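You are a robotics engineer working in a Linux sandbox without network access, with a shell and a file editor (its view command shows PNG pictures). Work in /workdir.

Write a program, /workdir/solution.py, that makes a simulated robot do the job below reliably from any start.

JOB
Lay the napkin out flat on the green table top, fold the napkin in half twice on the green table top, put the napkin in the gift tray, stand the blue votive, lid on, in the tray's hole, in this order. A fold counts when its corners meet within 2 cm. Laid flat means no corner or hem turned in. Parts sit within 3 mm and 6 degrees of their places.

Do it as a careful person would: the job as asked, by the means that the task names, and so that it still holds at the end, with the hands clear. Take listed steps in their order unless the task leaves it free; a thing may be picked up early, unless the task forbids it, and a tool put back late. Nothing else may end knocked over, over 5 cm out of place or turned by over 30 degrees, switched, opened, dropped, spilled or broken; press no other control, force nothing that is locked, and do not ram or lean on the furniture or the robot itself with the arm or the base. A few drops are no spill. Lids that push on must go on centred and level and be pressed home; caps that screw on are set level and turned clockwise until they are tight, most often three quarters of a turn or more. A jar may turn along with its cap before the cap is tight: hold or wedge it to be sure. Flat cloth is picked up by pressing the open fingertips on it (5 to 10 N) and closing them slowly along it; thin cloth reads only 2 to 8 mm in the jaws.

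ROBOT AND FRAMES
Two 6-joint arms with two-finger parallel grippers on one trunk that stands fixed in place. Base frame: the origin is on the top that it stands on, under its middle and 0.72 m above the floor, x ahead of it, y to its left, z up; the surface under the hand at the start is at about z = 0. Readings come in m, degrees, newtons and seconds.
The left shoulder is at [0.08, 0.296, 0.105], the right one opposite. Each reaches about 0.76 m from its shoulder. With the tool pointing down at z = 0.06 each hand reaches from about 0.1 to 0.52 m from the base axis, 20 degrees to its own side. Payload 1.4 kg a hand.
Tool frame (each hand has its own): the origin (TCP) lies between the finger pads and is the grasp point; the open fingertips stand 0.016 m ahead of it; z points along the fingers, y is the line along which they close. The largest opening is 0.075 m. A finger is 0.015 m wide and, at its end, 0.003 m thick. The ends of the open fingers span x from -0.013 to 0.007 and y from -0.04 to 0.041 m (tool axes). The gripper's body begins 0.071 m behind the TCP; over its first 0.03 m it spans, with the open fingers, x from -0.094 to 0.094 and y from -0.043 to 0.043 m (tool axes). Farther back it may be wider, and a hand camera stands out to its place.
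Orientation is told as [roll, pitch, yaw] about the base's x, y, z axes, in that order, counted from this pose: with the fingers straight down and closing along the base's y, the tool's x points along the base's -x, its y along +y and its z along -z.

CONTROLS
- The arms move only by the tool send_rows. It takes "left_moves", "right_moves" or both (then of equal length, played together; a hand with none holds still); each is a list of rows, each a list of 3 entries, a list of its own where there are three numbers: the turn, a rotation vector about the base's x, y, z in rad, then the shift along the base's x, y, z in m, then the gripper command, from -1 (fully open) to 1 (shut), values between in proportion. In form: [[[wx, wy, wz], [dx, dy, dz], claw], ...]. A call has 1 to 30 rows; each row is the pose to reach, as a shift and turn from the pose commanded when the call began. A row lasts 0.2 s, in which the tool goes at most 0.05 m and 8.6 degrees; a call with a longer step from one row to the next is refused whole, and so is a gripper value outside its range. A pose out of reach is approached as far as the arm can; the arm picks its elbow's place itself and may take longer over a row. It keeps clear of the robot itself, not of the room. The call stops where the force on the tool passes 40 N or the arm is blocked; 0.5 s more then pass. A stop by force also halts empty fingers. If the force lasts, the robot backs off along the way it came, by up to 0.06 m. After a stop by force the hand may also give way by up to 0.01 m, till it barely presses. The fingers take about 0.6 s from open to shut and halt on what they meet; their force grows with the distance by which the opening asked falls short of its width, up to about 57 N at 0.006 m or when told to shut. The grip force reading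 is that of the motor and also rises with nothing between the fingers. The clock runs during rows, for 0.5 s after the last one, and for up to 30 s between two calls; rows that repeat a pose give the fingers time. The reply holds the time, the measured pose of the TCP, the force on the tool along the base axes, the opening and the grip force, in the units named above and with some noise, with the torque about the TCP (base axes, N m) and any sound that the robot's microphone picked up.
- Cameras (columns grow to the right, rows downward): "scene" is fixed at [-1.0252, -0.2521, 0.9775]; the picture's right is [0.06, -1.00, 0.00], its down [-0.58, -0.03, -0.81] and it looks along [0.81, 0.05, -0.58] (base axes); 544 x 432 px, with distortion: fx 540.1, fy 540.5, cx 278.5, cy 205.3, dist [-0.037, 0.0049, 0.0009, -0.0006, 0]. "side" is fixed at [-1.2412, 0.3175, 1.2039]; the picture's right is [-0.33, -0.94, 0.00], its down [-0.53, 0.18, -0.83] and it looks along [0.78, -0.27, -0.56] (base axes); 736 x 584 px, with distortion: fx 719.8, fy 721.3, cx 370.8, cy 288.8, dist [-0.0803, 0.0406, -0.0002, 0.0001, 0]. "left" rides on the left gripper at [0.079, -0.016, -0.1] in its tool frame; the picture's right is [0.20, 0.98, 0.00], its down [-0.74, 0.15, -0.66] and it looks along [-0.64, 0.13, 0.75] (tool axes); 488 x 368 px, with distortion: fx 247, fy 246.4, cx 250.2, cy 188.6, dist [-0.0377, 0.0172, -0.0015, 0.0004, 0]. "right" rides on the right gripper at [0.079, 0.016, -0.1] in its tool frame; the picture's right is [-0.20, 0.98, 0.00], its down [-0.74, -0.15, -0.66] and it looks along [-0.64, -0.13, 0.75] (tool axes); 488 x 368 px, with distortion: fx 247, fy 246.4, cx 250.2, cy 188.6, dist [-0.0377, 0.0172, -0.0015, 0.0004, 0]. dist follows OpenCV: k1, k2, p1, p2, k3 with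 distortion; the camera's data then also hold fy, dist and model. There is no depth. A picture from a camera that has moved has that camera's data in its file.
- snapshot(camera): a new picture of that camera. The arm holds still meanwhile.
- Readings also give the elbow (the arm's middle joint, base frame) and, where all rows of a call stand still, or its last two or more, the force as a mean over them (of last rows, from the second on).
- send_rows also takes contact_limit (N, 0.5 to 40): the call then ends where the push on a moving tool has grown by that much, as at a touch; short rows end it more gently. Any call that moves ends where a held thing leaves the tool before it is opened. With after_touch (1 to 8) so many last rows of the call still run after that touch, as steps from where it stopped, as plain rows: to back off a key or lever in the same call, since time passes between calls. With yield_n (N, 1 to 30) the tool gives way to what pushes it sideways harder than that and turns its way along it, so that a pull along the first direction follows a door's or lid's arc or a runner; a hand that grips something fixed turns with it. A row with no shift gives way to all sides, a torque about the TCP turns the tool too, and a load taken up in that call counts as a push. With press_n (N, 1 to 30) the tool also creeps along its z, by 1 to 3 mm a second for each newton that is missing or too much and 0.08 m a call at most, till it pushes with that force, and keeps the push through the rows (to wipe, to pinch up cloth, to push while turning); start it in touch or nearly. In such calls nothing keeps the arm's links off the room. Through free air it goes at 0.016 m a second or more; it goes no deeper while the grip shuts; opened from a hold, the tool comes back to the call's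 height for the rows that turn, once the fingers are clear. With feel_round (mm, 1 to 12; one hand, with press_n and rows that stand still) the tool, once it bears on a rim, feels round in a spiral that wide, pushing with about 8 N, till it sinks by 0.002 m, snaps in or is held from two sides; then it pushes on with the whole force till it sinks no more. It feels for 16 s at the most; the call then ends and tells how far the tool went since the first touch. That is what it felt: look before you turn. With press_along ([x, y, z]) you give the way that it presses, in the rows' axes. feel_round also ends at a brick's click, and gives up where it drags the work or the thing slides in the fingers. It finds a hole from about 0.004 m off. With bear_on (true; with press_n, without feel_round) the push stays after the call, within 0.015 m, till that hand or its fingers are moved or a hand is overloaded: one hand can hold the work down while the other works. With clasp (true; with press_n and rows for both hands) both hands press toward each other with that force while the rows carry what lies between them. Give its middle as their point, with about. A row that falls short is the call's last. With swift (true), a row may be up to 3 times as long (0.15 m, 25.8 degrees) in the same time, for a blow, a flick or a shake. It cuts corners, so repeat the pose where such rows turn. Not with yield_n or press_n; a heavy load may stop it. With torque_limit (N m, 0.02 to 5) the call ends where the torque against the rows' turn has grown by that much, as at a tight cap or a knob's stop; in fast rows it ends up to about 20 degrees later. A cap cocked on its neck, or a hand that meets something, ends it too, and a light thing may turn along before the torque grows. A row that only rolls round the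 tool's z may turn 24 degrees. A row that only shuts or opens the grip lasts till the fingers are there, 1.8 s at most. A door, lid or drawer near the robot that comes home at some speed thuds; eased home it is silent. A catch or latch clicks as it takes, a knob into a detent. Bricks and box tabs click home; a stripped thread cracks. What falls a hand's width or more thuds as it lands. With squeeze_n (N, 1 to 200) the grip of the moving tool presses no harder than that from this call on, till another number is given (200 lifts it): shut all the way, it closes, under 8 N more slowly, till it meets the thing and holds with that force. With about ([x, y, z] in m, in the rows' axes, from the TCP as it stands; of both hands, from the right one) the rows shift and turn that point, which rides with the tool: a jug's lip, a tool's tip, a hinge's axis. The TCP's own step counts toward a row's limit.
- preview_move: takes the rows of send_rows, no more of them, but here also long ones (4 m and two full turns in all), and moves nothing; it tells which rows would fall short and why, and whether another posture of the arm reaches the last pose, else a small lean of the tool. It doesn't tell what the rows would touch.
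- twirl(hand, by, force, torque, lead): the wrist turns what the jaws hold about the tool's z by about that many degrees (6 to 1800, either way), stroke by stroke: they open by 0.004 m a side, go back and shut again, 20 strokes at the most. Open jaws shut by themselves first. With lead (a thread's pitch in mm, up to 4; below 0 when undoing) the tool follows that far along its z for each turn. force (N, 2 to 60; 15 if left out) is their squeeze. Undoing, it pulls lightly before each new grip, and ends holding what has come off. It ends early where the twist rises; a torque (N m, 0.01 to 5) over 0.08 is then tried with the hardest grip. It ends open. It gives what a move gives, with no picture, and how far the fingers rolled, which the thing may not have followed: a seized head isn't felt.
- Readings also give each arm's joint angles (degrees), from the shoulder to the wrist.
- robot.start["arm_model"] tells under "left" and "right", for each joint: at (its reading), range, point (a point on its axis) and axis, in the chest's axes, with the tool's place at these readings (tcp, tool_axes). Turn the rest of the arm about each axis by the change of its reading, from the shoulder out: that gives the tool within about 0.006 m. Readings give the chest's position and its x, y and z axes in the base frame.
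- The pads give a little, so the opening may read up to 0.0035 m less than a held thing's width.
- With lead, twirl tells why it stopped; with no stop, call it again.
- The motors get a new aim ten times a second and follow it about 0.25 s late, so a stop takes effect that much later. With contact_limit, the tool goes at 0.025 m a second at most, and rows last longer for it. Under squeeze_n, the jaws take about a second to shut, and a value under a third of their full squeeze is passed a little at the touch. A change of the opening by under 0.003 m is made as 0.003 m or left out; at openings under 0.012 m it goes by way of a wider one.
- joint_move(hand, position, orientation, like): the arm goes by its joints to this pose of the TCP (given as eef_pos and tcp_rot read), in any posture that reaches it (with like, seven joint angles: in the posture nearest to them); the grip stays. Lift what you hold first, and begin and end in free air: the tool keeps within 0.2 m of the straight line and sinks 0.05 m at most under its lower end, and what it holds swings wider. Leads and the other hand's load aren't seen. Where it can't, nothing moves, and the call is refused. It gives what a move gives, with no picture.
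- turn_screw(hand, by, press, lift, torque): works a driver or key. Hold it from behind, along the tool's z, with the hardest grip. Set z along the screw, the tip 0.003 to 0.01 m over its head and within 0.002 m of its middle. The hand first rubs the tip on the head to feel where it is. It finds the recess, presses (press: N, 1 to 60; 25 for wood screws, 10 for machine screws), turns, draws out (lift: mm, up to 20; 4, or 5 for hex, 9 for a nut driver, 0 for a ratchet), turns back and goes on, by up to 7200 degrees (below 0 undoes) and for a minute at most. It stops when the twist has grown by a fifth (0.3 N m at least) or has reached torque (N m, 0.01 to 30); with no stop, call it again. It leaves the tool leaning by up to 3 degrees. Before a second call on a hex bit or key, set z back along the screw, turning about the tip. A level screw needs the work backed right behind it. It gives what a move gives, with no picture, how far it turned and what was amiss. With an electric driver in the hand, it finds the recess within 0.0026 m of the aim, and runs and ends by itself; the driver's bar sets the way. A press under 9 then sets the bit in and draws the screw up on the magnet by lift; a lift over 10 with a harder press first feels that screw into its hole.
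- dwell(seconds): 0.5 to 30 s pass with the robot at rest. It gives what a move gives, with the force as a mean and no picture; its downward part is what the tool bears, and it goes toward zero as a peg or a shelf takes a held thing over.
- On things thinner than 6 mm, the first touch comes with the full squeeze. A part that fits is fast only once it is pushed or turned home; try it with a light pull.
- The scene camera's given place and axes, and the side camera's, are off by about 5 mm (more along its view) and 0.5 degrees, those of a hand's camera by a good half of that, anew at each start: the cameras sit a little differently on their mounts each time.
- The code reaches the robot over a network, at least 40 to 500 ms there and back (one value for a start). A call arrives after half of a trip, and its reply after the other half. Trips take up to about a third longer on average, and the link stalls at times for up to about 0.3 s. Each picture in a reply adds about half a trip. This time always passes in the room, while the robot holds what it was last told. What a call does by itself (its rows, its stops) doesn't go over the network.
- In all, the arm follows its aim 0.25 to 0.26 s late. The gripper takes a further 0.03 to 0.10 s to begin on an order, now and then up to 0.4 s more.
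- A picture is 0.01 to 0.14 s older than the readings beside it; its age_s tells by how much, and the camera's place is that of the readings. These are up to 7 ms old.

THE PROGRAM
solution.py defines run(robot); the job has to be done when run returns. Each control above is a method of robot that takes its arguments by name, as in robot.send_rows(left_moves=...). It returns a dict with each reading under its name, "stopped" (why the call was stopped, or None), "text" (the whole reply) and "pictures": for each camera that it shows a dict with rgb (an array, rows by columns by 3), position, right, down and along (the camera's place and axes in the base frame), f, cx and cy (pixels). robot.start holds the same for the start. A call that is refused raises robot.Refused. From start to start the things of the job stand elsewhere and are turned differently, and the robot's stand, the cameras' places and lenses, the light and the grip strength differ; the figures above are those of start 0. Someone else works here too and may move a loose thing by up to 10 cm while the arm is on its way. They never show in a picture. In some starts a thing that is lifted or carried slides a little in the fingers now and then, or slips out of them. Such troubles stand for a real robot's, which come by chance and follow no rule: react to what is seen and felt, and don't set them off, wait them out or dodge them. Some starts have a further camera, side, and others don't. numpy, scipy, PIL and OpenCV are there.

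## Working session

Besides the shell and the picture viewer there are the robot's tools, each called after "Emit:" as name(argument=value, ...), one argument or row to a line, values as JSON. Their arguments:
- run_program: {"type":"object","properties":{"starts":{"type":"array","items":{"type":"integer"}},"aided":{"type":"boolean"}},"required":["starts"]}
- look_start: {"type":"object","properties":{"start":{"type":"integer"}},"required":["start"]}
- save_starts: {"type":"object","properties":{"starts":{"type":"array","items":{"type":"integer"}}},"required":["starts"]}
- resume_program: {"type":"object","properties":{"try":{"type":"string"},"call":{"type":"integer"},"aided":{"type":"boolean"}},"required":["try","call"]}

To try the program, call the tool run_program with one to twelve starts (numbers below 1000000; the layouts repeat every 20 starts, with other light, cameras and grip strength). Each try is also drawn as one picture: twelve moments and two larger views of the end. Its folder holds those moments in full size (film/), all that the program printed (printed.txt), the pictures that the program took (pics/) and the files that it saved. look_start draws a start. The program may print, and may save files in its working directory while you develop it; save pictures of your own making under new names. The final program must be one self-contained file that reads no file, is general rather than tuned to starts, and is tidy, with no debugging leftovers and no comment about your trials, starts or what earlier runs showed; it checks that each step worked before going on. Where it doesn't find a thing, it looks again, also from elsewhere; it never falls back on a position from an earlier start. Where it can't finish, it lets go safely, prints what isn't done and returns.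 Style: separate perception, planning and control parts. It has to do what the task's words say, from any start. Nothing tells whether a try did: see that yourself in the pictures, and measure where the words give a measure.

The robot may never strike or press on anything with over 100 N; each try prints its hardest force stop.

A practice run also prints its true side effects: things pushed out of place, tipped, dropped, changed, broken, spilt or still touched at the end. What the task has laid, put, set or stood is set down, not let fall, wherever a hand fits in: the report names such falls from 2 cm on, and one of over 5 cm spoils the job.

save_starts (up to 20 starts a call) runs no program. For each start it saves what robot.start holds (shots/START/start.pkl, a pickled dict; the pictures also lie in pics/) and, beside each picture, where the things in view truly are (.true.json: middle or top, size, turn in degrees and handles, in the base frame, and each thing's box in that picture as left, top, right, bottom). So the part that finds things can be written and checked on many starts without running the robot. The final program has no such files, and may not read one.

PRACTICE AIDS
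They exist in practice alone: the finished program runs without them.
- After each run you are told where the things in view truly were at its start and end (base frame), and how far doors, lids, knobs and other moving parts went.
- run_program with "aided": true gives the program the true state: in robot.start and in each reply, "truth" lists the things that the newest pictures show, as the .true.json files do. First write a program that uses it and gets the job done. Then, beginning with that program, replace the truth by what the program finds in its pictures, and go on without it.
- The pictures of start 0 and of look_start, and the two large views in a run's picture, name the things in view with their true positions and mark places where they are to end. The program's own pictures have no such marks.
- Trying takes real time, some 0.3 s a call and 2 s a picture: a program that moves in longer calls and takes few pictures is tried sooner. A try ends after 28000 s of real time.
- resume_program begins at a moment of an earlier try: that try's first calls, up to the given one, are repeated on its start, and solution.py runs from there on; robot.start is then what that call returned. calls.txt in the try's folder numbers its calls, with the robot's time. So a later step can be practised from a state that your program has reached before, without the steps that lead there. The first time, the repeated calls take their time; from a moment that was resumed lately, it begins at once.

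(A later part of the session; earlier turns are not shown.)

```bash
cd /workdir && cat src/i_things.py; echo ------021; cat runs/021_start4/solution.py; echo -----033; cat runs/033_start4/solution.py; echo ----037; cat runs/037_start4/solution.py; echo ---038; cat runs/038_start4/solution.py
```

```text
def rings(profile):
    """Points of a round thing, from pairs of radius and height."""
    return np.array([at_height(r * heading(a), z) for r, z in profile for a in np.radians(np.arange(0, 360, 7.5))])


VOTIVE_RADIUS, VOTIVE_HEIGHT, LID_SEAT = 0.027, 0.054, 0.048      # the lid's underside stands at LID_SEAT
FIN_RADIUS, FIN_THICKNESS, FIN_MIDDLE = 0.012, 0.0076, 0.018
TRAY_SIZE, TRAY_FLOOR = np.array([0.29, 0.21, 0.028]), 0.005      # the tray's x points to the end with the hole
HOLE_RADIUS, HOLE_MIDDLE = 0.028, np.array([0.1025, 0.0, 0.024])
BED_MIDDLE, BED_SIZE = np.array([-0.037, 0.0, TRAY_FLOOR]), np.array([0.202, 0.196])

VOTIVE = rings([(0.020, 0.0), (0.025, 0.005), (VOTIVE_RADIUS, 0.016), (VOTIVE_RADIUS, VOTIVE_HEIGHT)])
LID = rings([(VOTIVE_RADIUS, 0.007), (VOTIVE_RADIUS, 0.011)])
SHUT_VOTIVE = np.vstack([VOTIVE, LID + UP * (LID_SEAT - 0.001)])
HOLE = rings([(HOLE_RADIUS, 0.0)])
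TRAY = np.array(list(itertools.product((-0.5, 0.5), (-0.5, 0.5), (0.0, 1.0)))) * TRAY_SIZE


def outline_samples(pixels, step=3.0):
    """Places along the convex hull of the pixels: the two pixels that each lies between, and how far along."""
    hull = cv2.convexHull(pixels.astype(np.float32), returnPoints=False)[:, 0]
    after = np.roll(hull, -1)
    arc = np.r_[0, np.cumsum(np.linalg.norm(pixels[after] - pixels[hull], axis=1))]
    spots = np.linspace(0, arc[-1], int(np.clip(arc[-1] / step, 24, 400)), endpoint=False)
    piece = np.searchsorted(arc, spots, side="right") - 1
    return hull[piece], after[piece], ((spots - arc[piece]) / np.diff(arc)[piece])[:, None]


def fit_outline(view, layer, contrast, shape, guess, freedom, reaches=(14, 7, 4, 4)):
    """The pose near `guess` at which the outline of `shape` lies where `layer` falls off by `contrast` or more.
    Each row of `freedom` is a likely shift and turn of the thing, in the base's axes."""
    def posed(x):
        change = x @ freedom
        return Pose(guess.place + change[:3], turn(change[3:]) @ guess.axes)

    x, fit = np.zeros(len(freedom)), 0.0
    for reach in reaches:
        pixels = view.project(posed(x).at(shape))
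        first, second, share = outline_samples(pixels)
        spots, along = pixels[first] * (1 - share) + pixels[second] * share, pixels[second] - pixels[first]
        outward = np.c_[along[:, 1], -along[:, 0]] / np.linalg.norm(along, axis=1, keepdims=True)
        steps = np.arange(-reach - 3, reach + 3.1, 0.5)
        lines = spots[:, None] + steps[:, None] * outward[:, None]
        profiles = sample_at(layer, lines)
        falls = (profiles[:, :-12] - profiles[:, 12:]) * view.shows(lines[:, :-12]) * view.shows(lines[:, 12:])
        best = np.argmax(falls * (1 - 0.3 * np.abs(steps[6:-6]) / reach), axis=1)
        seen = view.shows(lines[:, ::4]).all(1)
        used = falls[np.arange(len(best)), best] > contrast
        if used.sum() < 12 or seen.sum() < 12:
            return Pose(guess.place, guess.axes)
        window = np.take_along_axis(profiles, best[:, None] + np.arange(13), axis=1)
        edges = np.sum(spots * outward, 1) + steps[best + 6] + half_way(window, np.arange(-3, 3.1, 0.5))

        def misses(x):
            pixels = view.project(posed(x).at(shape))
            return np.sum((pixels[first] * (1 - share) + pixels[second] * share) * outward, 1) - edges

        for _ in range(5):
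            miss = misses(x)
            slopes = np.array([misses(x + 0.01 * e) - miss for e in np.eye(len(x))]).T / 0.01
            weights = used * 40 / used.sum() / (1 + (miss / (0.2 * reach)) ** 2)
            x = x - np.linalg.solve(slopes.T * weights @ slopes + np.eye(len(x)), slopes.T @ (weights * miss) + x)
        fit = np.sum((np.abs(misses(x)) < 1.5) & used & seen) / max(seen.sum(), 0.4 * len(seen))
    return Pose(posed(x).place, posed(x).axes, float(fit))


def silhouette(view, points, margin=0):
    mask = np.zeros(view.free.shape, np.uint8)
    cv2.fillConvexPoly(mask, cv2.convexHull(np.rint(view.project(points)).astype(np.int32)), 1)
    return ndimage.binary_dilation(mask, iterations=margin) if margin else mask > 0


class PartView:
    """The votive, its lid and the tray in one picture."""

    BLUE, CONTRAST = 0.2, 0.07
    SLIDING = np.eye(6)[:3] * [0.02, 0.02, 0.003, 0, 0, 0]      # the height is as uncertain as the camera's

    def __init__(self, view, open_table):
        self.view, self.open_table = view, open_table
        self.blue = view.colours.blue - view.colours.red
        balanced = view.rgb.astype(np.float32) / np.exp([view.colours.tint[0], 0.0, view.colours.tint[1]])
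        level = np.percentile(view.colours.light[view.free], 60)
        self.coolness = cv2.GaussianBlur(balanced[..., 2] - balanced[..., 0], (0, 0), 0.7) / level
        self.darkness = -view.colours.light / level

    def _on_table(self, mask, z):
        """The part of the mask that may show something at height z over the table."""
        mask = mask & self.view.free & (self.view.colours.light > 25)
        if mask.any():
            mask[mask] = self.open_table(self.view.on_level(np.argwhere(mask)[:, ::-1], z), UP)
        return mask

    def hide(self, shape, pose):
        self.view.free = self.view.free & ~silhouette(self.view, pose.at(shape), margin=3)

    def round_thing(self, shape, z=0.0):
        """The best place for a blue thing of that shape that stands at height z; None if there is none."""
        view, middle = self.view, (shape[:, 2].min() + shape[:, 2].max()) / 2
        blue = ndimage.binary_opening(self._on_table(self.blue > self.BLUE, z + middle))
        depth = ndimage.distance_transform_edt(ndimage.binary_fill_holes(blue))
        found = []
        for _ in range(3):
            row, column = np.unravel_index(np.argmax(depth), depth.shape)
            if depth[row, column] < 4:
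                break
            cv2.circle(depth, (int(column), int(row)), int(1.6 * depth[row, column]), 0, -1)
            guess = Pose(at_height(view.on_level([column, row], z + middle)[0], z))
            found.append(self.round_thing_near(shape, guess))
        return max(filter(None, found), key=lambda pose: pose.fit, default=None)

    def round_thing_near(self, shape, guess, freedom=SLIDING):
        """The pose of a blue thing that is about at `guess`; None if it is not there."""
        pose = fit_outline(self.view, self.coolness, self.CONTRAST, shape, guess, freedom)
        top = pose.at(rings([(0.004, 0.0), (0.012, 0.0)]) + UP * (0.044 if shape is VOTIVE else shape[:, 2].max()))
        pixels = self.view.project(top)
        pixels = pixels[self.view.shows(pixels)]
        waxen = np.mean(sample_at(self.blue, pixels) < 0.5 * self.BLUE) > 0.3 if len(pixels) > 20 else shape is VOTIVE
        return pose if pose.fit > 0.6 and waxen == (shape is VOTIVE) else None

    def held(self, shape, guess, closing):
        """The pose of a thing between the jaws, where it may have slid, or turned about the line of closing."""
        pivot = guess.at(UP * (FIN_MIDDLE if shape is LID else 0.04))
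        across = unit(np.cross(closing, guess.axes[:, 2]))
        freedom = np.array([[*across * 0.008, 0, 0, 0], [*guess.axes[:, 2] * 0.004, 0, 0, 0], [*closing * 0.002, 0, 0, 0],
                            [*np.cross(closing, guess.place - pivot) * 0.2, *closing * 0.2]])
        return self.round_thing_near(shape, guess, freedom)

    def fin_yaw(self, lid):
        """The direction of the lid's fin, by the edges that its two faces make in the picture."""
        light = np.log(self.view.rgb.astype(np.float32).sum(2) + 20)
        arc = np.radians(np.arange(-45, 226, 9))
        face = np.c_[FIN_RADIUS * np.cos(arc), np.zeros(len(arc)), FIN_MIDDLE + FIN_RADIUS * np.sin(arc)]
        yaws, strength = np.radians(np.arange(0, 180, 4)), []
        for yaw in yaws:
            pose = Pose(lid.place, turn(UP * yaw))
            levels = np.array([sample_at(light, self.view.project(pose.at(face + [0, y, 0]))) for y in np.arange(-0.0075, 0.0076, 0.001)])
            steps = np.abs(ndimage.uniform_filter1d(levels[2:] - levels[:-2], 7, axis=1)).mean(1)
            strength.append(steps[:6].max() + steps[-6:].max())
        return float(yaws[np.argmax(ndimage.gaussian_filter1d(strength, 1.5, mode="wrap"))])

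    def tray(self, guess=None):
        """The tray's pose, near the guess if there is one; None if it is not seen."""
        guess = guess or self._rough_tray()
        if guess is None:
            return None
        freedom = np.vstack([self.SLIDING, [0, 0, 0, 0, 0, 0.1]])
        pose = fit_outline(self.view, -self.coolness, self.CONTRAST, TRAY, guess, freedom, (24, 12, 6, 4))
        return pose if pose.fit > 0.5 else None

    def _rough_tray(self):
        colours = self.view.colours
        wooden = self._on_table((colours.red > 0.2) & (colours.blue < -0.3 * colours.red), TRAY_SIZE[2])
        pixels = np.argwhere(largest_part(ndimage.binary_opening(wooden, iterations=2)))[::3, ::-1]
        if len(pixels) < 100:
            return None
        middle, size, angle = cv2.minAreaRect(self.view.on_level(pixels, 0.02)[:, :2].astype(np.float32) * 1000)
        yaw = np.radians(angle) + (size[1] > size[0]) * np.pi / 2
        poses = [Pose(at_height(middle, 0.0) / 1000, turn(UP * (yaw + half))) for half in (0.0, np.pi)]
        poses = [self.tray(pose) or pose for pose in poses]
        return max(poses, key=self._hole_contrast)

    def _hole_contrast(self, tray):
        inner, outer = (self.view.project(tray.at(HOLE * scale + HOLE_MIDDLE)) for scale in (0.8, 1.2))
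        darker = (sample_at(self.darkness, inner) - sample_at(self.darkness, outer))[self.view.shows(inner) & self.view.shows(outer)]
        return np.percentile(darker, 30) if len(darker) > 15 else 0.03

    def hole(self, tray):
        """The middle of the hole's rim; None if it is not seen."""
        pose = fit_outline(self.view, self.darkness, self.CONTRAST, HOLE, Pose(tray.at(HOLE_MIDDLE)), 0.2 * self.SLIDING, (6, 4, 4))
        return pose if pose.fit > 0.7 else None
------021
import sys; sys.path.insert(0,'/workdir/lib')
from x import *
def run(robot):
    J=setup(robot,'013_start4');m,e,H=J.motion,J.eyes,J.hands;e.tag='close'
    def thru(*st,**o):return m.go({h:[s[h] for s in st] for h in HANDS},**o)
    gap=m.tip(L)[0][1]-m.tip(Rr)[0][1]
    def at(x,z,g=None,vert=False):
        out={}
        for h in HANDS:
            p=np.array([x,SIGN[h]*(g or gap)/2,z]);out[h]=Move(p,tool_axes(0) if vert else m.arms[h].easy_axes(p,0))
        return out
    def rep(t):
        e.tag=t;nap(e);log('   tips',m.tip(L)[0],m.tip(Rr)[0],m.reply['left_force'],m.reply['right_force'],m.reply['left_opening'],m.reply['right_opening'])
    thru(at(.09,.05),at(.2,.22),at(.24,.35),speed=.22);rep('hang')
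    robot.dwell(seconds=2);rep('hang+2')
    for d in (.01,.02):
        thru(at(.24,.35,gap+d),rest=1);rep(f'wider {d}')
    gap+=.008
    m.ROW_SHIFT,m.ROW_TURN=.145,R(25)
    thru(at(.24,.44),at(.24,.44),at(.24,.33),at(.24,.44),at(.24,.33),at(.24,.44),at(.24,.35),speed=.7,swift=True,rest=2);rep('updown')
    thru(at(.32,.35),at(.19,.35),at(.32,.35),at(.19,.35),at(.26,.35),speed=.7,swift=True,rest=4);rep('shaken')
    m.ROW_SHIFT,m.ROW_TURN=.046,R(8.2)
    low=min(np.array(e.nap()['own_corners'])[2:,2]);hang=.35-low;log('hang',hang)
    thru(at(.38,hang+.012),speed=.15,rest=3);rep('ready')
    thru(at(.33,hang-.03),at(.12,.035),at(.085,.016,vert=True),at(.076,.008,vert=True),speed=.15);rep('laid')
    press(J,{h:[Move(m.aim(h)[0]+np.array([0,SIGN[h]*.025*s,0]),opening=.05*s) for s in(.4,.7,1)] for h in HANDS},3)
    P=both_views(J,'A')
-----033
import sys; sys.path.insert(0,'/workdir/lib')
from x import *
FAKE=False
def run(robot):
    J=setup(robot,'013_start4');m,e,H=J.motion,J.eyes,J.hands;e.tag='close'
    P=np.array(e.nap()['own_corners'])[:,:2];P[2,0]+=.025
    a,b=(P[1]+P[2])/2,(P[0]+P[3])/2;line=bearing(P[2]+P[3]-P[0]-P[1])+np.pi/2;c=(a+b)/2+heading(line-np.pi/2)*.003;half=np.linalg.norm(a-b)/2-.018
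    g=pair_at(c,line,half,0,.25);pts={h:g[h].point[:2] for h in HANDS};log(pts)
    pinch2(J,pts,pts,{h:g[h].axes for h in HANDS});tighten(J,HANDS)
    t={h:m.tip(h)[0] for h in HANDS};half=np.linalg.norm(t[L]-t[Rr])/2+.003
    al=R(15);C=np.array([.228,-.025]);l1=R(90)+al;E=C-.068*heading(al);on=lambda s:E+s*heading(al);AP={L:.4,Rr:.25}
    w=pair_at(on(.17),l1-R(3),half,.16,.25,.65)
    thru(m,pair_at(c,line,half,.1,.25),pair_at([.26,0],line+al/2,half,.165,.25,.3),w,speed=.15,rest=2);report(m,'top',w);shot(J,'top',L)
    w=pair_at(E,l1,half,.012,AP,.5)
    thru(m,pair_at(on(.137),l1,half,.125,.25,.6),pair_at(on(.022),l1,half,.025,AP,.5),w,speed=.15);report(m,'end',w);shot(J,'end',L,Rr)
    m.go({h:Move(m.aim(h)[0]-at_height(.012*heading(al),0),opening=.024) for h in HANDS},least_rows=4)
    m.go({h:Move(m.aim(h)[0]+at_height(-.02*heading(al),.06)) for h in HANDS})
    P=both_views(J,'fold1',C,.12)[:,:2]
    if FAKE:P=np.array([C+.078*heading(al)+s*.156*heading(l1) for s in(-1,1,1,-1)])
    line=bearing(P[1]+P[2]-P[0]-P[3])-np.pi/2;far=P.mean(0);c=far-.078*heading(line)+heading(line+np.pi/2)*.003;log(c,np.degrees(line))
    AP={L:R(18),Rr:R(35)};g=pair_at(c,line,.06,0,AP);pts={h:g[h].point[:2] for h in HANDS}
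    p=np.array([.2,-.3,.17]);m.travel({Rr:m.arms[Rr].reach(p,m.arms[Rr].easy_axes(p,.7)[None])[0][0]})
    pinch2(J,{L:pts[L]},{L:pts[L]},{L:g[L].axes},opening=.04);tighten(J,[L]);shot(J,'A',L)
    wait=pair_at(c,line,.06,0,AP,R(35))[L].axes;m.go({L:Move(at_height(m.aim(L)[0],.011),wait)});report(m,'wait')
    pinch2(J,{Rr:pts[Rr]},{Rr:pts[Rr]},{Rr:g[Rr].axes},opening=.04);tighten(J,[Rr]);report(m,'B',g);shot(J,'B',Rr)
    t={h:m.tip(h)[0] for h in HANDS};half=np.linalg.norm((t[L]-t[Rr])[:2])/2+.002;c=(t[L]+t[Rr])[:2]/2;log(half)
    w=pair_at(c+[-.005,0],line+R(10),half,.09,{L:R(22),Rr:R(35)},{L:R(25),Rr:0});thru(m,w,speed=.12);report(m,'up',w)
    w=pair_at([.23,-.01],R(55),half,.16,R(32),.2);thru(m,w,speed=.12);report(m,'up',w)
    w=pair_at([.33,0],R(90),half,.16,R(32),.55);thru(m,pair_at([.26,0],R(90),half,.165,R(32),.3),w,speed=.12,rest=2);report(m,'top',w);shot(J,'top2',L)
    w=pair_at([.16,0],R(90),half,.014,R(30),.45)
    thru(m,pair_at([.297,0],R(90),half,.125,R(30),.5),pair_at([.182,0],R(90),half,.027,R(30),.45),w,speed=.15);report(m,'end',w);shot(J,'end2',L,Rr)
    m.go({h:Move(m.aim(h)[0]-[.012,0,0],opening=.026) for h in HANDS},least_rows=4)
    m.go({h:Move(m.aim(h)[0]+[-.02,SIGN[h]*.02,.06]) for h in HANDS})
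    log(spread_of(both_views(J,'fold2',(.23,0),.09)))
----037
import sys; sys.path.insert(0,'/workdir/lib')
from x import *
FAKE=False
def run(robot):
    J=setup(robot,'013_start4');m,e,H=J.motion,J.eyes,J.hands;e.tag='close'
    P=np.array(e.nap()['own_corners'])[:,:2]
    line=bearing(P[1]+P[2]-P[0]-P[3])-np.pi/2;far=P.mean(0);c=far-.085*heading(line)+heading(line+np.pi/2)*.003;log(c,np.degrees(line))
    g=pair_at(c,line,.056,0,{L:R(0),Rr:0});pts={h:g[h].point[:2] for h in HANDS}
    p=np.array([.22,.2,.15]);m.travel({L:m.arms[L].reach(p,m.arms[L].easy_axes(p,-1.9)[None])[0][0]},.045)
    pinch2(J,{Rr:pts[Rr]},{Rr:pts[Rr]},{Rr:g[Rr].axes},opening=.04,squeeze_n=52);tight2(J,Rr,FAKE);report(m,'A',g);shot(J,'A',Rr)
    w=pair_at(c,line,.056,0,R(50),0,R(15));m.go({Rr:Move(at_height(m.aim(Rr)[0],.014),w[Rr].axes)});report(m,'wait',w)
    pinch2(J,{L:pts[L]},{L:pts[L]},{L:g[L].axes},opening=.05,squeeze_n=52);tight2(J,L,FAKE);report(m,'B',g);shot(J,'B',L)
    if m.reading(L,'opening')>.004:return
    t={h:m.tip(h)[0] for h in HANDS};half=np.linalg.norm((t[L]-t[Rr])[:2])/2+.003;c=(t[L]+t[Rr])[:2]/2;log(half)
    w=pair_at(c+[-.005,0],line+R(10),half,.09,{L:R(15),Rr:R(42)},{L:R(15),Rr:0});thru(m,w,speed=.12);report(m,'up',w)
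    w=pair_at([.23,-.01],R(55),half,.16,R(32),.2);thru(m,w,speed=.12);report(m,'up',w)
    w=pair_at([.335,0],R(90),half,.17,R(30),.55);thru(m,pair_at([.26,0],R(90),half,.175,R(32),.3),w,speed=.12,rest=2);report(m,'top',w);shot(J,'top2',L)
    w=pair_at([.165,0],R(90),half,.014,R(30),.45)
    thru(m,pair_at([.302,0],R(90),half,.125,R(30),.5),pair_at([.187,0],R(90),half,.027,R(30),.45),w,speed=.15);report(m,'end',w);shot(J,'end2',L,Rr)
    m.go({h:Move(m.aim(h)[0]-[.012,0,0],opening=.026) for h in HANDS},least_rows=4)
    m.go({h:Move(m.aim(h)[0]+[-.01,SIGN[h]*.03,.06]) for h in HANDS})
    log(spread_of(both_views(J,'fold2',(.23,0),.09)))
---038
import sys; sys.path.insert(0,'/workdir/lib')
from x import *
FAKE=False
def run(robot):
    J=setup(robot,'013_start4');m,e,H=J.motion,J.eyes,J.hands;e.tag='close'
    P=np.array(e.nap()['own_corners'])[:,:2]
    line=bearing(P[1]+P[2]-P[0]-P[3])-np.pi/2;far=P.mean(0);c=far-.085*heading(line)+heading(line+np.pi/2)*.003;log(c,np.degrees(line))
    g=pair_at(c,line,.056,0,{L:R(0),Rr:0});pts={h:g[h].point[:2] for h in HANDS}
    p=np.array([.22,.2,.15]);m.travel({L:m.arms[L].reach(p,m.arms[L].easy_axes(p,-1.9)[None])[0][0]},.045)
    pinch2(J,{Rr:pts[Rr]},{Rr:pts[Rr]},{Rr:g[Rr].axes},opening=.04,squeeze_n=52);tight2(J,Rr,FAKE);report(m,'A',g);
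    w=pair_at(c,line,.056,0,R(50),0,R(15));m.go({Rr:Move(at_height(m.aim(Rr)[0],.014),w[Rr].axes)});report(m,'wait',w)
    pinch2(J,{L:pts[L]},{L:pts[L]},{L:g[L].axes},opening=.05,squeeze_n=52);tight2(J,L,FAKE);report(m,'B',g);pass
    if m.reading(L,'opening')>.004:return
    t={h:m.tip(h)[0] for h in HANDS};half=np.linalg.norm((t[L]-t[Rr])[:2])/2+.003;c=(t[L]+t[Rr])[:2]/2;log(half)
    w=pair_at(c+[-.005,0],line+R(10),half,.09,{L:R(15),Rr:R(42)},{L:R(15),Rr:0});thru(m,w,speed=.12);report(m,'up',w)
    ga=R(15);l2=R(90)+ga;E=np.array([.177,-.06]);on=lambda s:E+s*heading(ga)
    w=pair_at([.23,-.02],R(58),half,.16,R(32),.2);thru(m,w,speed=.12);report(m,'up',w)
    w=pair_at(on(.17),l2,half,.17,R(30),.55);thru(m,pair_at([.265,-.03],R(95),half,.175,R(32),.3),w,speed=.12,rest=2);report(m,'top',w);shot(J,'top2',L)
    w=pair_at(E,l2,half,.014,R(30),.45)
    thru(m,pair_at(on(.137),l2,half,.125,R(30),.5),pair_at(on(.022),l2,half,.027,R(30),.45),w,speed=.15);report(m,'end',w)
    m.go({h:Move(m.aim(h)[0]-at_height(.012*heading(ga),0),opening=.026) for h in HANDS},least_rows=4)
    m.go({h:Move(m.aim(h)[0]+at_height(-.01*heading(ga)+SIGN[h]*.03*heading(l2),.06)) for h in HANDS})
    H.park(L);c=on(.062);e.tag='fold2';v=e.look({Rr:disc_points(c,.12)})[0];log(spread_of(shot(J,'fold2')))
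    b=box_of(J,v,c) if not FAKE else np.array([c+.11*heading(ga+R(45+90*k)) for k in range(4)])
    k=min(range(4),key=lambda k:abs(wrap(bearing(b[(k+1)%4]-b[k])-ga)));O,M=b[k],b[(k+1)%4];u=unit(M-O);n=np.array([-u[1],u[0]])
    op=.066;end=O+.09*u+.014*n;yaw=max(bearing(u)-R(90),m.arms[Rr].facing(end)-R(112));u=heading(yaw+R(90));log('yaw',np.degrees(yaw),end)
    pinch2(J,{Rr:end-op/2*u},{Rr:end},{Rr:tool_axes(yaw)},opening=op,squeeze_n=52);shot(J,'C',Rr);report(m,'C')
    dy=R(-90)-(bearing(M-O)-R(90));yw=lambda s:yaw+dy*s
    m.go({Rr:[Move(at_height(end-.025*n,.03)),at_pt(m,Rr,[.275,-.28,.045],yw(.4)),at_pt(m,Rr,[.235,-.42,.05],yw(1.3))]},speed=.15);log(spread_of(shot(J,'D',Rr)))
    m.go({Rr:[at_pt(m,Rr,[.218,-.5,.08],yw(1.1)),at_pt(m,Rr,[.218,-.66,.08],yw(1)),at_pt(m,Rr,[.218,-.74,.045],yw(1)),at_pt(m,Rr,[.218,-.778,.018],yw(1))]},speed=.15);log(spread_of(shot(J,'E',Rr)));report(m,'E')
    unpinch(J,{Rr:-heading(yw(1)+R(90))},opening=op+.004);say(m,Rr,'released')
    e.tag='tray';e.look({Rr:disc_points([.21,-.7],.12)});log(spread_of(shot(J,'tray')))
```

```bash
cd /workdir && cat lib/sv.py lib/tv.py lib/last.py lib/cview.py lib/fake.py /tmp/w/f.py; for i in 0 2 3; do echo == $i; cut -c1-170 runs/013_start$i/log.txt | grep -v touch; done; cut -c1-200 runs/021_start4/log.txt
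```

```text
"""sv.py RUNPREFIX starts : sheet of the surveys"""
import sys;sys.path.insert(0,'/workdir/lib')
from cview import *
run=sys.argv[1];ims=[];lab=[];rows=[]
for n in sys.argv[2].split(','):
    S=load_shots(f'{run}_start{n}');tags=[]
    for s in S:
        if s['tag'] not in tags+['start','close','hang']:tags.append(s['tag'])
    row=[]
    for t in tags:
        ss=[s for s in S if s['tag']==t];M=ClothMap([.2,0],.36,FE.open_table)
        for s in ss:M.add(view_of(s))
        cv=max(M.views,key=lambda v:v.area)
        row.append((draw_cloth(cv,M.corners(),truth_of(ss[-1]),sc=.62,box=[.02,.41,-.28,.28]),f'{n} {t}'))
    rows.append(row)
W=max(map(len,rows))
for r in rows:
    r+=[(np.zeros_like(r[0][0]),'')]*(W-len(r));ims+=[a for a,_ in r];lab+=[b for _,b in r]
sheet(ims,'/workdir/view/a.png',W,lab)
"""tv.py run:index ... : rectified top views with the true corners"""
import sys;sys.path.insert(0,'/workdir/lib')
from cview import *
import os
ims=[];lab=[];sc=float(os.environ.get('SC',1.3));box=eval(os.environ.get('BOX','[.03,.41,-.2,.2]'))
for a in sys.argv[1:]:
    r,ii=a.split(':');r=[x for x in sorted(os.listdir('/workdir/runs')) if x.startswith(r)][0];S=load_shots(r)
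    for i in ii.split(','):
        s=S[int(i)];cv=ClothView(view_of(s),[(box[0]+box[1])/2,(box[2]+box[3])/2],max(box[1]-box[0],box[3]-box[2])/2+.01,FE.open_table)
        ims.append(draw_cloth(cv,cv.corners(),truth_of(s),sc=sc,box=box));lab.append(f'{r[:3]} {i}')
sheet(ims,'/workdir/view/a.png',int(os.environ.get('COLS',3)),lab)
"""last.py [n] [cols] : log and pictures of the last n runs"""
import sys,glob,os;sys.path.insert(0,'/workdir/lib')
from cview import *
runs=sorted(os.listdir('/workdir/runs'))[-int(sys.argv[1]) if len(sys.argv)>1 else -1:];ims=[];lab=[]
for r in runs:
    print('==',r);print(''.join(l[:200].rstrip('\n')+'\n' for l in open(f'/workdir/runs/{r}/log.txt')),end='')
    for i,s in enumerate(load_shots(r)):
        if s['cam'] in HANDS and s['tag'] not in('close','start'):ims.append(cv2.resize(s['pic']['rgb'][:310,20:470],None,fx=.85,fy=.85,interpolation=cv2.INTER_AREA));lab.append(f"{r[:3]} {i} {s['tag']} {s['cam'][0]}")
sheet(ims,'/workdir/view/a.png',int(sys.argv[2]) if len(sys.argv)>2 else 4,lab)
from dev import *
from draw import sheet
class FakeEyes(Eyes):
    def __init__(s,dy=0):
        class Rb: start=S0
        s.motion=Motion(Rb,MODEL);s.calibration=type('K',(),dict(extent=np.array([-.052,.446,-1.005+dy,.366+dy])))
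FE=FakeEyes()
def draw_cloth(cv,corners=(),T=None,sc=1.0,box=None,txt=True):
    im=cv.layer(cv.view.rgb).copy();im[~cv.seen]//=2
    im=cv2.resize(im,None,fx=sc,fy=sc,interpolation=cv2.INTER_CUBIC)
    im=np.ascontiguousarray(im.transpose(1,0,2)[::-1,::-1]);N=im.shape[0]
    def px(p): q=(np.asarray(p[:2])-cv.origin)/cv.CELL*sc;return (int(N-1-q[1]),int(N-1-q[0]))
    for c in corners:
        col=(255,255,0) if c.score>.5 else (0,255,255) if c.score>.25 else (90,90,90)
        for k,s in enumerate(c.sides): cv2.line(im,px(c.point),px(c.point+s*.02),(0,0,0) if k==c.hemmed_side and c.score>.25 else col,1,cv2.LINE_AA)
        if c.score>.1 and txt: cv2.putText(im,f"{c.score:.2f}{'W' if c.hem else 'O'}",tuple(np.add(px(c.point-c.inward*.016),[-20,4]).tolist()),0,.38,col,1,cv2.LINE_AA)
    if T:
        for k,p in enumerate(T['own_corners']):
            p=np.array(p);e=cv.view.place;g=e+(p-e)*(e[2]-cv.z)/(e[2]-p[2]);q=px(g);cv2.circle(im,q,2,(0,0,255),-1);cv2.putText(im,f'{k}'+(f'^{p[2]*1000:.0f}' if p[2]>.005 else ''),(q[0]+4,q[1]-3),0,.38,(0,0,255),1,cv2.LINE_AA)
    if box is not None:
        a,b=px([box[1],box[3]]),px([box[0],box[2]]);im=im[max(a[1],0):b[1],max(a[0],0):b[0]]
    return im
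"""kinematic stand-in for the robot: checks rows and returns saved pictures"""
from dev import *
class Fake:
    class Refused(Exception):pass
    def __init__(s,n=0):
        s.start=pickle.load(open(f'/workdir/shots/{n}/start.pkl','rb'));s.m=Motion(s,MODEL);s.r=slim(s.start);s.q={h:s.m.read_joints(h) for h in HANDS};s.worst=1
        s.cams={h:HandCamera(View(s.start['pictures'][h]),*s.m.arms[h].chain.pose(s.q[h])) for h in HANDS}
        for a in s.m.arms.values():a.room=Room(3,[])if 0 else Room(3,[np.array([5,5.])])
    def send_rows(s,left_moves=None,right_moves=None,**o):
        for h,rows in(('left',left_moves),('right',right_moves)):
            if not rows:continue
            a=s.m.arms[h];p0,r0=a.chain.pose(s.q[h]);pp,pr=p0,r0;assert len(rows)<=30
            for w,d,c in rows:
                p,r=p0+d,turn(w)@r0;k=3 if o.get('swift') else 1;assert np.linalg.norm(p-pp)<.05*k and np.linalg.norm(turn_vector(r@pr.T))<R(8.6)*k;pp,pr=p,r
                for _ in range(8):
                    pos,ax,pts,sp,_b=a.chain.state(s.q[h]);J=np.vstack([np.cross(sp,pos-pts).T,sp.T]);s.q[h]=s.q[h]+np.linalg.lstsq(J,np.r_[p-pos,turn_vector(r@ax.T)],rcond=1e-3)[0]
                if 'contact_limit' in o and a.tip(s.q[h])[0][2]<.003:break
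            s.r[h+'_eef_pos']=list(a.chain.pose(s.q[h])[0]);s.r[h+'_joint angles']=list(np.insert(np.degrees(s.q[h]),2,0));s.r[h+'_opening']=max((1-c)/2*.075,.0015)
        s.r['clock']=round(s.r['clock']+.2*len(left_moves or right_moves)+.7,1);s.r['stopped']='touch' if 'contact_limit' in o else None
        return dict(s.r)
    def snapshot(s,camera):
        p=dict(s.start['pictures'][camera])
        if camera in HANDS:
            pos,ax=s.m.arms[camera].chain.pose(s.q[camera]);c=s.cams[camera];p['position']=pos+ax@c.place;p['right'],p['down'],p['along']=c.axes@ax.T
            v=View(p);u=np.dstack(np.meshgrid(np.arange(488.),np.arange(368.)));P=v.on_level(u.reshape(-1,2)).reshape(368,488,3)
            img=np.zeros((368,488,3),np.uint8)+np.uint8([150,140,135]);img[(P[...,0]>-.052)&(P[...,0]<.446)&(P[...,1]>-1.005)&(P[...,1]<.366)]=[140,158,138]
            cen,ang=s.napkin;Q=(P[...,:2]-cen)@np.array([heading(ang),heading(ang+np.pi/2)]).T+.15;ins=np.all((Q>0)&(Q<.3),-1)
            img[ins]=[200,105,80];img[ins&(Q[...,0]%.0375<.0094)]=[225,205,190];p['rgb']=cv2.GaussianBlur(img,(0,0),.8)
        return dict(pictures={camera:p})
    napkin=(np.array([.207,0]),.0)
def verbose(m):
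    old=m.go
    def go(goals,speed=.18,least_rows=1,**o):
        P,miss=m.plan(goals,speed,least_rows)
        if miss>.004:
            print('MISS',round(miss,3))
            for i in range(0,len(next(iter(P.values()))) if miss>.012 else 0,3):
                print('  ',*[f"{h[0]} {m.arms[h].tip(P[h][i][0])[0]} {np.degrees(P[h][i][0]).round()} {m.arms[h].clearance(P[h][i][0],m.arms[OTHER[h]].balls(P[OTHER[h]][i][0]) if OTHER[h] in P else m.balls(OTHER[h])):.3f}" for h in P])
        return old(goals,speed,least_rows,**o)
    m.go=go
import sys;sys.path.insert(0,'/workdir/lib');sys.path.insert(0,'/workdir')
import os;os.chdir('/tmp/w')
from x import *
import x,exp,dev
from fake import *
for f in('log.txt','shots.pkl'):
    if os.path.exists(f):os.remove(f)
import solution
S=load_shots(sys.argv[1])[int(sys.argv[2]) if len(sys.argv)>2 else -1]
F=Fake(int(sys.argv[1].split('start')[1])%20);F.start=dict(F.start,**S['state'],truth=S['truth']);F.r=slim(F.start)
F.m.reply=F.start;F.q={h:F.m.read_joints(h) for h in HANDS}
old=F.snapshot;F.snapshot=lambda camera:dict(old(camera),truth=S['truth'])
solution.FAKE=True;os_=solution.setup
def su(*a,**k):
    J=os_(*a,**k);verbose(J.motion);J.eyes.calibration.fit=lambda:None;J.eyes.calibration.KEPT=999;return J
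solution.setup=su
try:solution.run(F)
finally:print(open('log.txt').read())
== 0
SURVEY s0 14.2 views 2 area 0.26 fill 0.71 [0.127 0.255] 0.21 0.60O1:None 0.60O0:None 0.43O0:1
SPREAD promise 0.60 width 0.191-0.300 edge 0.06 cost 0.67
   close right [2.3 0.5] 0.63
  pinch right 23.6 [ 0.072 -0.127] lean 16 rel 82 tip [ 0.114 -0.139  0.007] 0.0034 OK
   close left [ -5.3 -19.9] 0.05
  pinch left 37.2 [0.14  0.051] lean -8 rel 5 tip [ 0.155 -0.005  0.004] 0.0022 OK
   stretch False [ 0.003  0.206 -0.003] [1.3, -2.5, 1.6] [0.7, 1.5, 1.7]
 spread done True 56.6
SURVEY s1 69.4 views 3 area 0.45 fill 0.61 [0.242 0.276] 0.4 0.71O1:1 0.13O1:2 0.04O1:0
SPREAD promise 0.62 width 0.220-0.220 edge 0.37 cost 3.73
   close left [0. 0.] None
  pinch left 83.7 [0.101 0.154] lean -16 rel -25 tip [0.109 0.108 0.003] 0.0025 OK
   close right [-0.5 -7.2] 0.63
  pinch right 95.2 [0.275 0.018] lean -0 rel -53 tip [0.233 0.021 0.005] 0.0018 OK
 spread done True 112.4
SURVEY s2 127.1 views 2 area 0.57 fill 0.74 [0.302 0.225] 0.5 0.64O1:1 0.09W0:0 0.08W1:2 0.04W1:3
SPREAD promise 0.57 width 0.260-0.260 edge 0.06 cost 3.53
   close left [0. 0.] None
  pinch left 139.0 [ 0.105 -0.114] lean -45 rel -38 tip [ 0.15  -0.103  0.006] 0.002 OK
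   close right [ -5.5 -12.5] 0.69
  pinch right 151.9 [ 0.365 -0.106] lean 31 rel 76 tip [ 0.33  -0.088  0.009] 0.002 OK
 spread done True 169.7
SURVEY s3 183.8 views 2 area 0.74 fill 0.87 [0.251 0.302] 0.65 0.29O0:None 0.14O0:1 0.10W0:0
SPREAD promise 0.38 width 0.260-0.260 edge 0.06 cost 0.34
   close right [0. 0.] None
  pinch right 193.8 [ 0.087 -0.108] lean 8 rel 39 tip [ 0.096 -0.062  0.007] 0.0022 OK
   close left [-1.4  2.3] 0.31
  pinch left 206.5 [0.074 0.153] lean -0 rel 4 tip [0.111 0.137 0.003] 0.0021 OK
 spread done True 221.9
SURVEY s4 238.8 views 3 area 0.67 fill 0.80 [0.25  0.302] 0.59 0.40O1:1 0.31W1:None 0.17W0:0
FLAT False
== 2
SURVEY s0 12.7 views 2 area 0.24 fill 0.69 [0.124 0.255] 0.21 0.83O1:None 0.37O0:1 0.35O0:None
SPREAD promise 0.55 width 0.207-0.300 edge 0.06 cost 0.58
   close right [ 1.9 -2.8] 0.63
  pinch right 20.1 [ 0.078 -0.116] lean 8 rel 62 tip [ 0.111 -0.097  0.006] 0.0023 OK
   close left [ 9.2 -0.6] 0.12
  pinch left 28.4 [0.059 0.089] lean 8 rel -74 tip [0.111 0.078 0.006] 0.0028 OK
   stretch False [ 0.01   0.205 -0.004] [0.4, -1.0, 1.4] [0.5, 1.4, 1.2]
 spread done True 45.0
SURVEY s1 54.9 views 2 area 0.41 fill 0.62 [0.225 0.265] 0.36 0.82O1:1 0.53O1:0 0.52O1:2 0.41O0:None 0.23O0:None
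SPREAD promise 0.68 width 0.260-0.260 edge 0.37 cost 3.20
   close left [2.2 1.8] 0.86
  pinch left 63.4 [0.257 0.027] lean -0 rel 40 tip [0.22  0.01  0.003] 0.0017 OK
   close right [0. 0.] None
  pinch right 71.4 [ 0.068 -0.152] lean -0 rel -1 tip [ 0.092 -0.11   0.005] 0.008 OK
 spread done True 85.7
SURVEY s2 100.5 views 3 area 0.83 fill 0.84 [0.317 0.279] 0.73 0.98W1:3 0.62O1:1 0.56W0:None 0.42O1:None 0.41W0:None
SPREAD promise 0.97 width 0.300-0.300 edge 0.06 cost 4.06
   close right [0. 0.] 0.41
  pinch right 111.2 [0.083 0.136] lean -8 rel -71 tip [0.1   0.102 0.006] 0.0014 OK
   close left [2.1 1.2] 0.45
  pinch left 120.0 [0.375 0.138] lean -45 rel 15 tip [0.372 0.089 0.004] 0.0016 OK
   ! send_rows 121.6  ['right hand out of reach, approached as far as the arm can: row 5 (row 5: the arm would meet the other arm; short by 0.013 m and 4.0 degrees)']
   go: fell short {'left': array([0.34 , 0.106, 0.074]), 'right': array([0.108, 0.071, 0.077])}
 spread done False 142.8
SURVEY s3 154.9 views 2 area 0.78 fill 0.88 [0.284 0.278] 0.68 0.98W1:3 0.33W0:None 0.02W0:1 0.02W1:0
SPREAD promise 0.78 width 0.260-0.260 edge 0.06 cost 0.61
   close right [1.9 4.6] 0.97
  pinch right 162.8 [ 0.094 -0.136] lean -8 rel -19 tip [ 0.131 -0.107  0.003] 0.0017 OK
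   close left [0. 0.] None
  pinch left 171.2 [0.114 0.124] lean 8 rel 28 tip [0.113 0.077 0.006] 0.0025 OK
 spread done True 184.4
SURVEY s4 196.9 views 3 area 0.83 fill 0.89 [0.292 0.284] 0.73 0.39W1:3 0.21O0:None 0.07O1:1
FLAT False
== 3
SURVEY s0 13.2 views 2 area 0.27 fill 0.67 [0.136 0.265] 0.24 0.85O1:None 0.66W0:3
STREAK right 0.85
   close right [6.5 5.6] 0.94
  pinch right 24.1 [ 0.11  -0.082] lean 0 rel 42 tip [ 0.153 -0.099  0.004] 0.0022 OK
 streak done True 44.6
SURVEY s1 54.2 views 4 area 0.29 fill 0.68 [0.136 0.276] 0.26 0.95W1:0 0.24W1:None 0.24W0:None 0.21O1:None 0.06O0:2
SPREAD promise 0.83 width 0.300-0.300 edge 0.37 cost 4.67
   close right [8.4 1.4] 0.4
  pinch right 63.2 [ 0.237 -0.362] lean -8 rel -58 tip [ 0.263 -0.319  0.001] 0.0022 OK
   close left [0. 0.] 0.95
  pinch left 73.9 [ 0.378 -0.123] lean -45 rel 17 tip [ 0.38  -0.172  0.005] 0.0076 OK
 spread done True 88.7
SURVEY s2 96.4 views 1 area 0.37 fill 0.63 [0.204 0.258] 0.32 0.35O1:0 0.21W0:None
SPREAD promise 0.41 width 0.260-0.260 edge 0.06 cost 1.65
   close left [3.2 1.7] 0.59
  pinch left 106.1 [0.338 0.128] lean -31 rel -27 tip [0.343 0.081 0.002] 0.0 FAIL
 spread done False 108.7
SURVEY s3 112.6 views 1 area 0.38 fill 0.64 [0.257 0.207] 0.32 0.50O1:0 0.20W0:None
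SPREAD promise 0.37 width 0.253-0.300 edge 0.06 cost 2.99
   close left [3.9 2.9] 0.72
  pinch left 122.5 [0.347 0.117] lean -38 rel -33 tip [0.354 0.07  0.003] 0.0 FAIL
 spread done False 125.5
SURVEY s4 129.6 views 1 area 0.37 fill 0.64 [0.257 0.203] 0.32 0.46O1:0 0.22W0:None
FLAT False
TRUTH hang 244.8 0.14 [[239, -91, 329], [236, 119, 325], [241, 161, 87], [258, -147, 80]]
   tips [0.243 0.107 0.346] [ 0.242 -0.105  0.35 ] [-1.2, -0.3, -3.7] [1.3, -0.3, 2.1] 0.0016 0.0016
TRUTH hang+2 244.8 0.14 [[239, -91, 329], [237, 118, 324], [262, 162, 86], [267, -147, 80]]
   tips [0.243 0.107 0.346] [ 0.242 -0.105  0.35 ] [-1.2, -0.3, -3.7] [1.3, -0.3, 2.1] 0.0016 0.0016
TRUTH wider 0.01 250.7 0.12 [[239, -95, 327], [237, 123, 324], [268, 162, 86], [269, -145, 78]]
   tips [0.243 0.111 0.347] [ 0.242 -0.11   0.348] [0.2, -1.0, 0.9] [-0.6, 1.1, 2.0] 0.0016 0.0016
TRUTH wider 0.02 253.0 0.11 [[240, -99, 328], [235, 127, 325], [262, 163, 86], [268, -144, 78]]
   tips [0.242 0.116 0.347] [ 0.243 -0.114  0.348] [-0.6, -1.4, -1.3] [0.3, 0.9, 2.4] 0.0016 0.0016
TRUTH updown 256.6 0.11 [[240, -96, 332], [238, 123, 327], [267, 161, 89], [266, -147, 83]]
   tips [0.244 0.111 0.349] [ 0.243 -0.109  0.354] [-0.4, 1.0, -0.8] [-0.1, -0.2, 1.4] 0.0016 0.0016
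TRUTH shaken 260.2 0.12 [[259, -97, 328], [258, 123, 326], [296, 163, 89], [292, -143, 79]]
   tips [0.264 0.111 0.348] [ 0.262 -0.11   0.35 ] [0.1, -0.1, -2.0] [0.2, -0.3, -1.5] 0.0016 0.0016
hang 0.27099999999999996
TRUTH ready 263.7 0.12 [[384, -98, 262], [379, 126, 261], [405, 162, 27], [382, -145, 16]]
   tips [0.381 0.109 0.279] [ 0.383 -0.108  0.281] [0.8, -0.7, 1.4] [0.2, 0.3, -0.2] 0.0016 0.0016
TRUTH laid 269.0 0.9 [[73, -128, 1], [70, 130, 1], [360, 163, 1], [384, -147, 4]]
   tips [0.08  0.11  0.006] [ 0.079 -0.108  0.007] [-0.6, 0.1, 1.6] [0.6, 2.1, 0.4] 0.0016 0.0016
TRUTH A 278.4 0.96 [[71, -155, 1], [72, 159, 1], [360, 163, 1], [385, -147, 4]] [314. 314. 288. 311.]
```

```bash
cd /workdir && python lib/sv.py 013 0,2,3,5 && python -c "
from PIL import Image;print(Image.open('/workdir/view/a.png').size)"
```

```text
(1735, 968)
```

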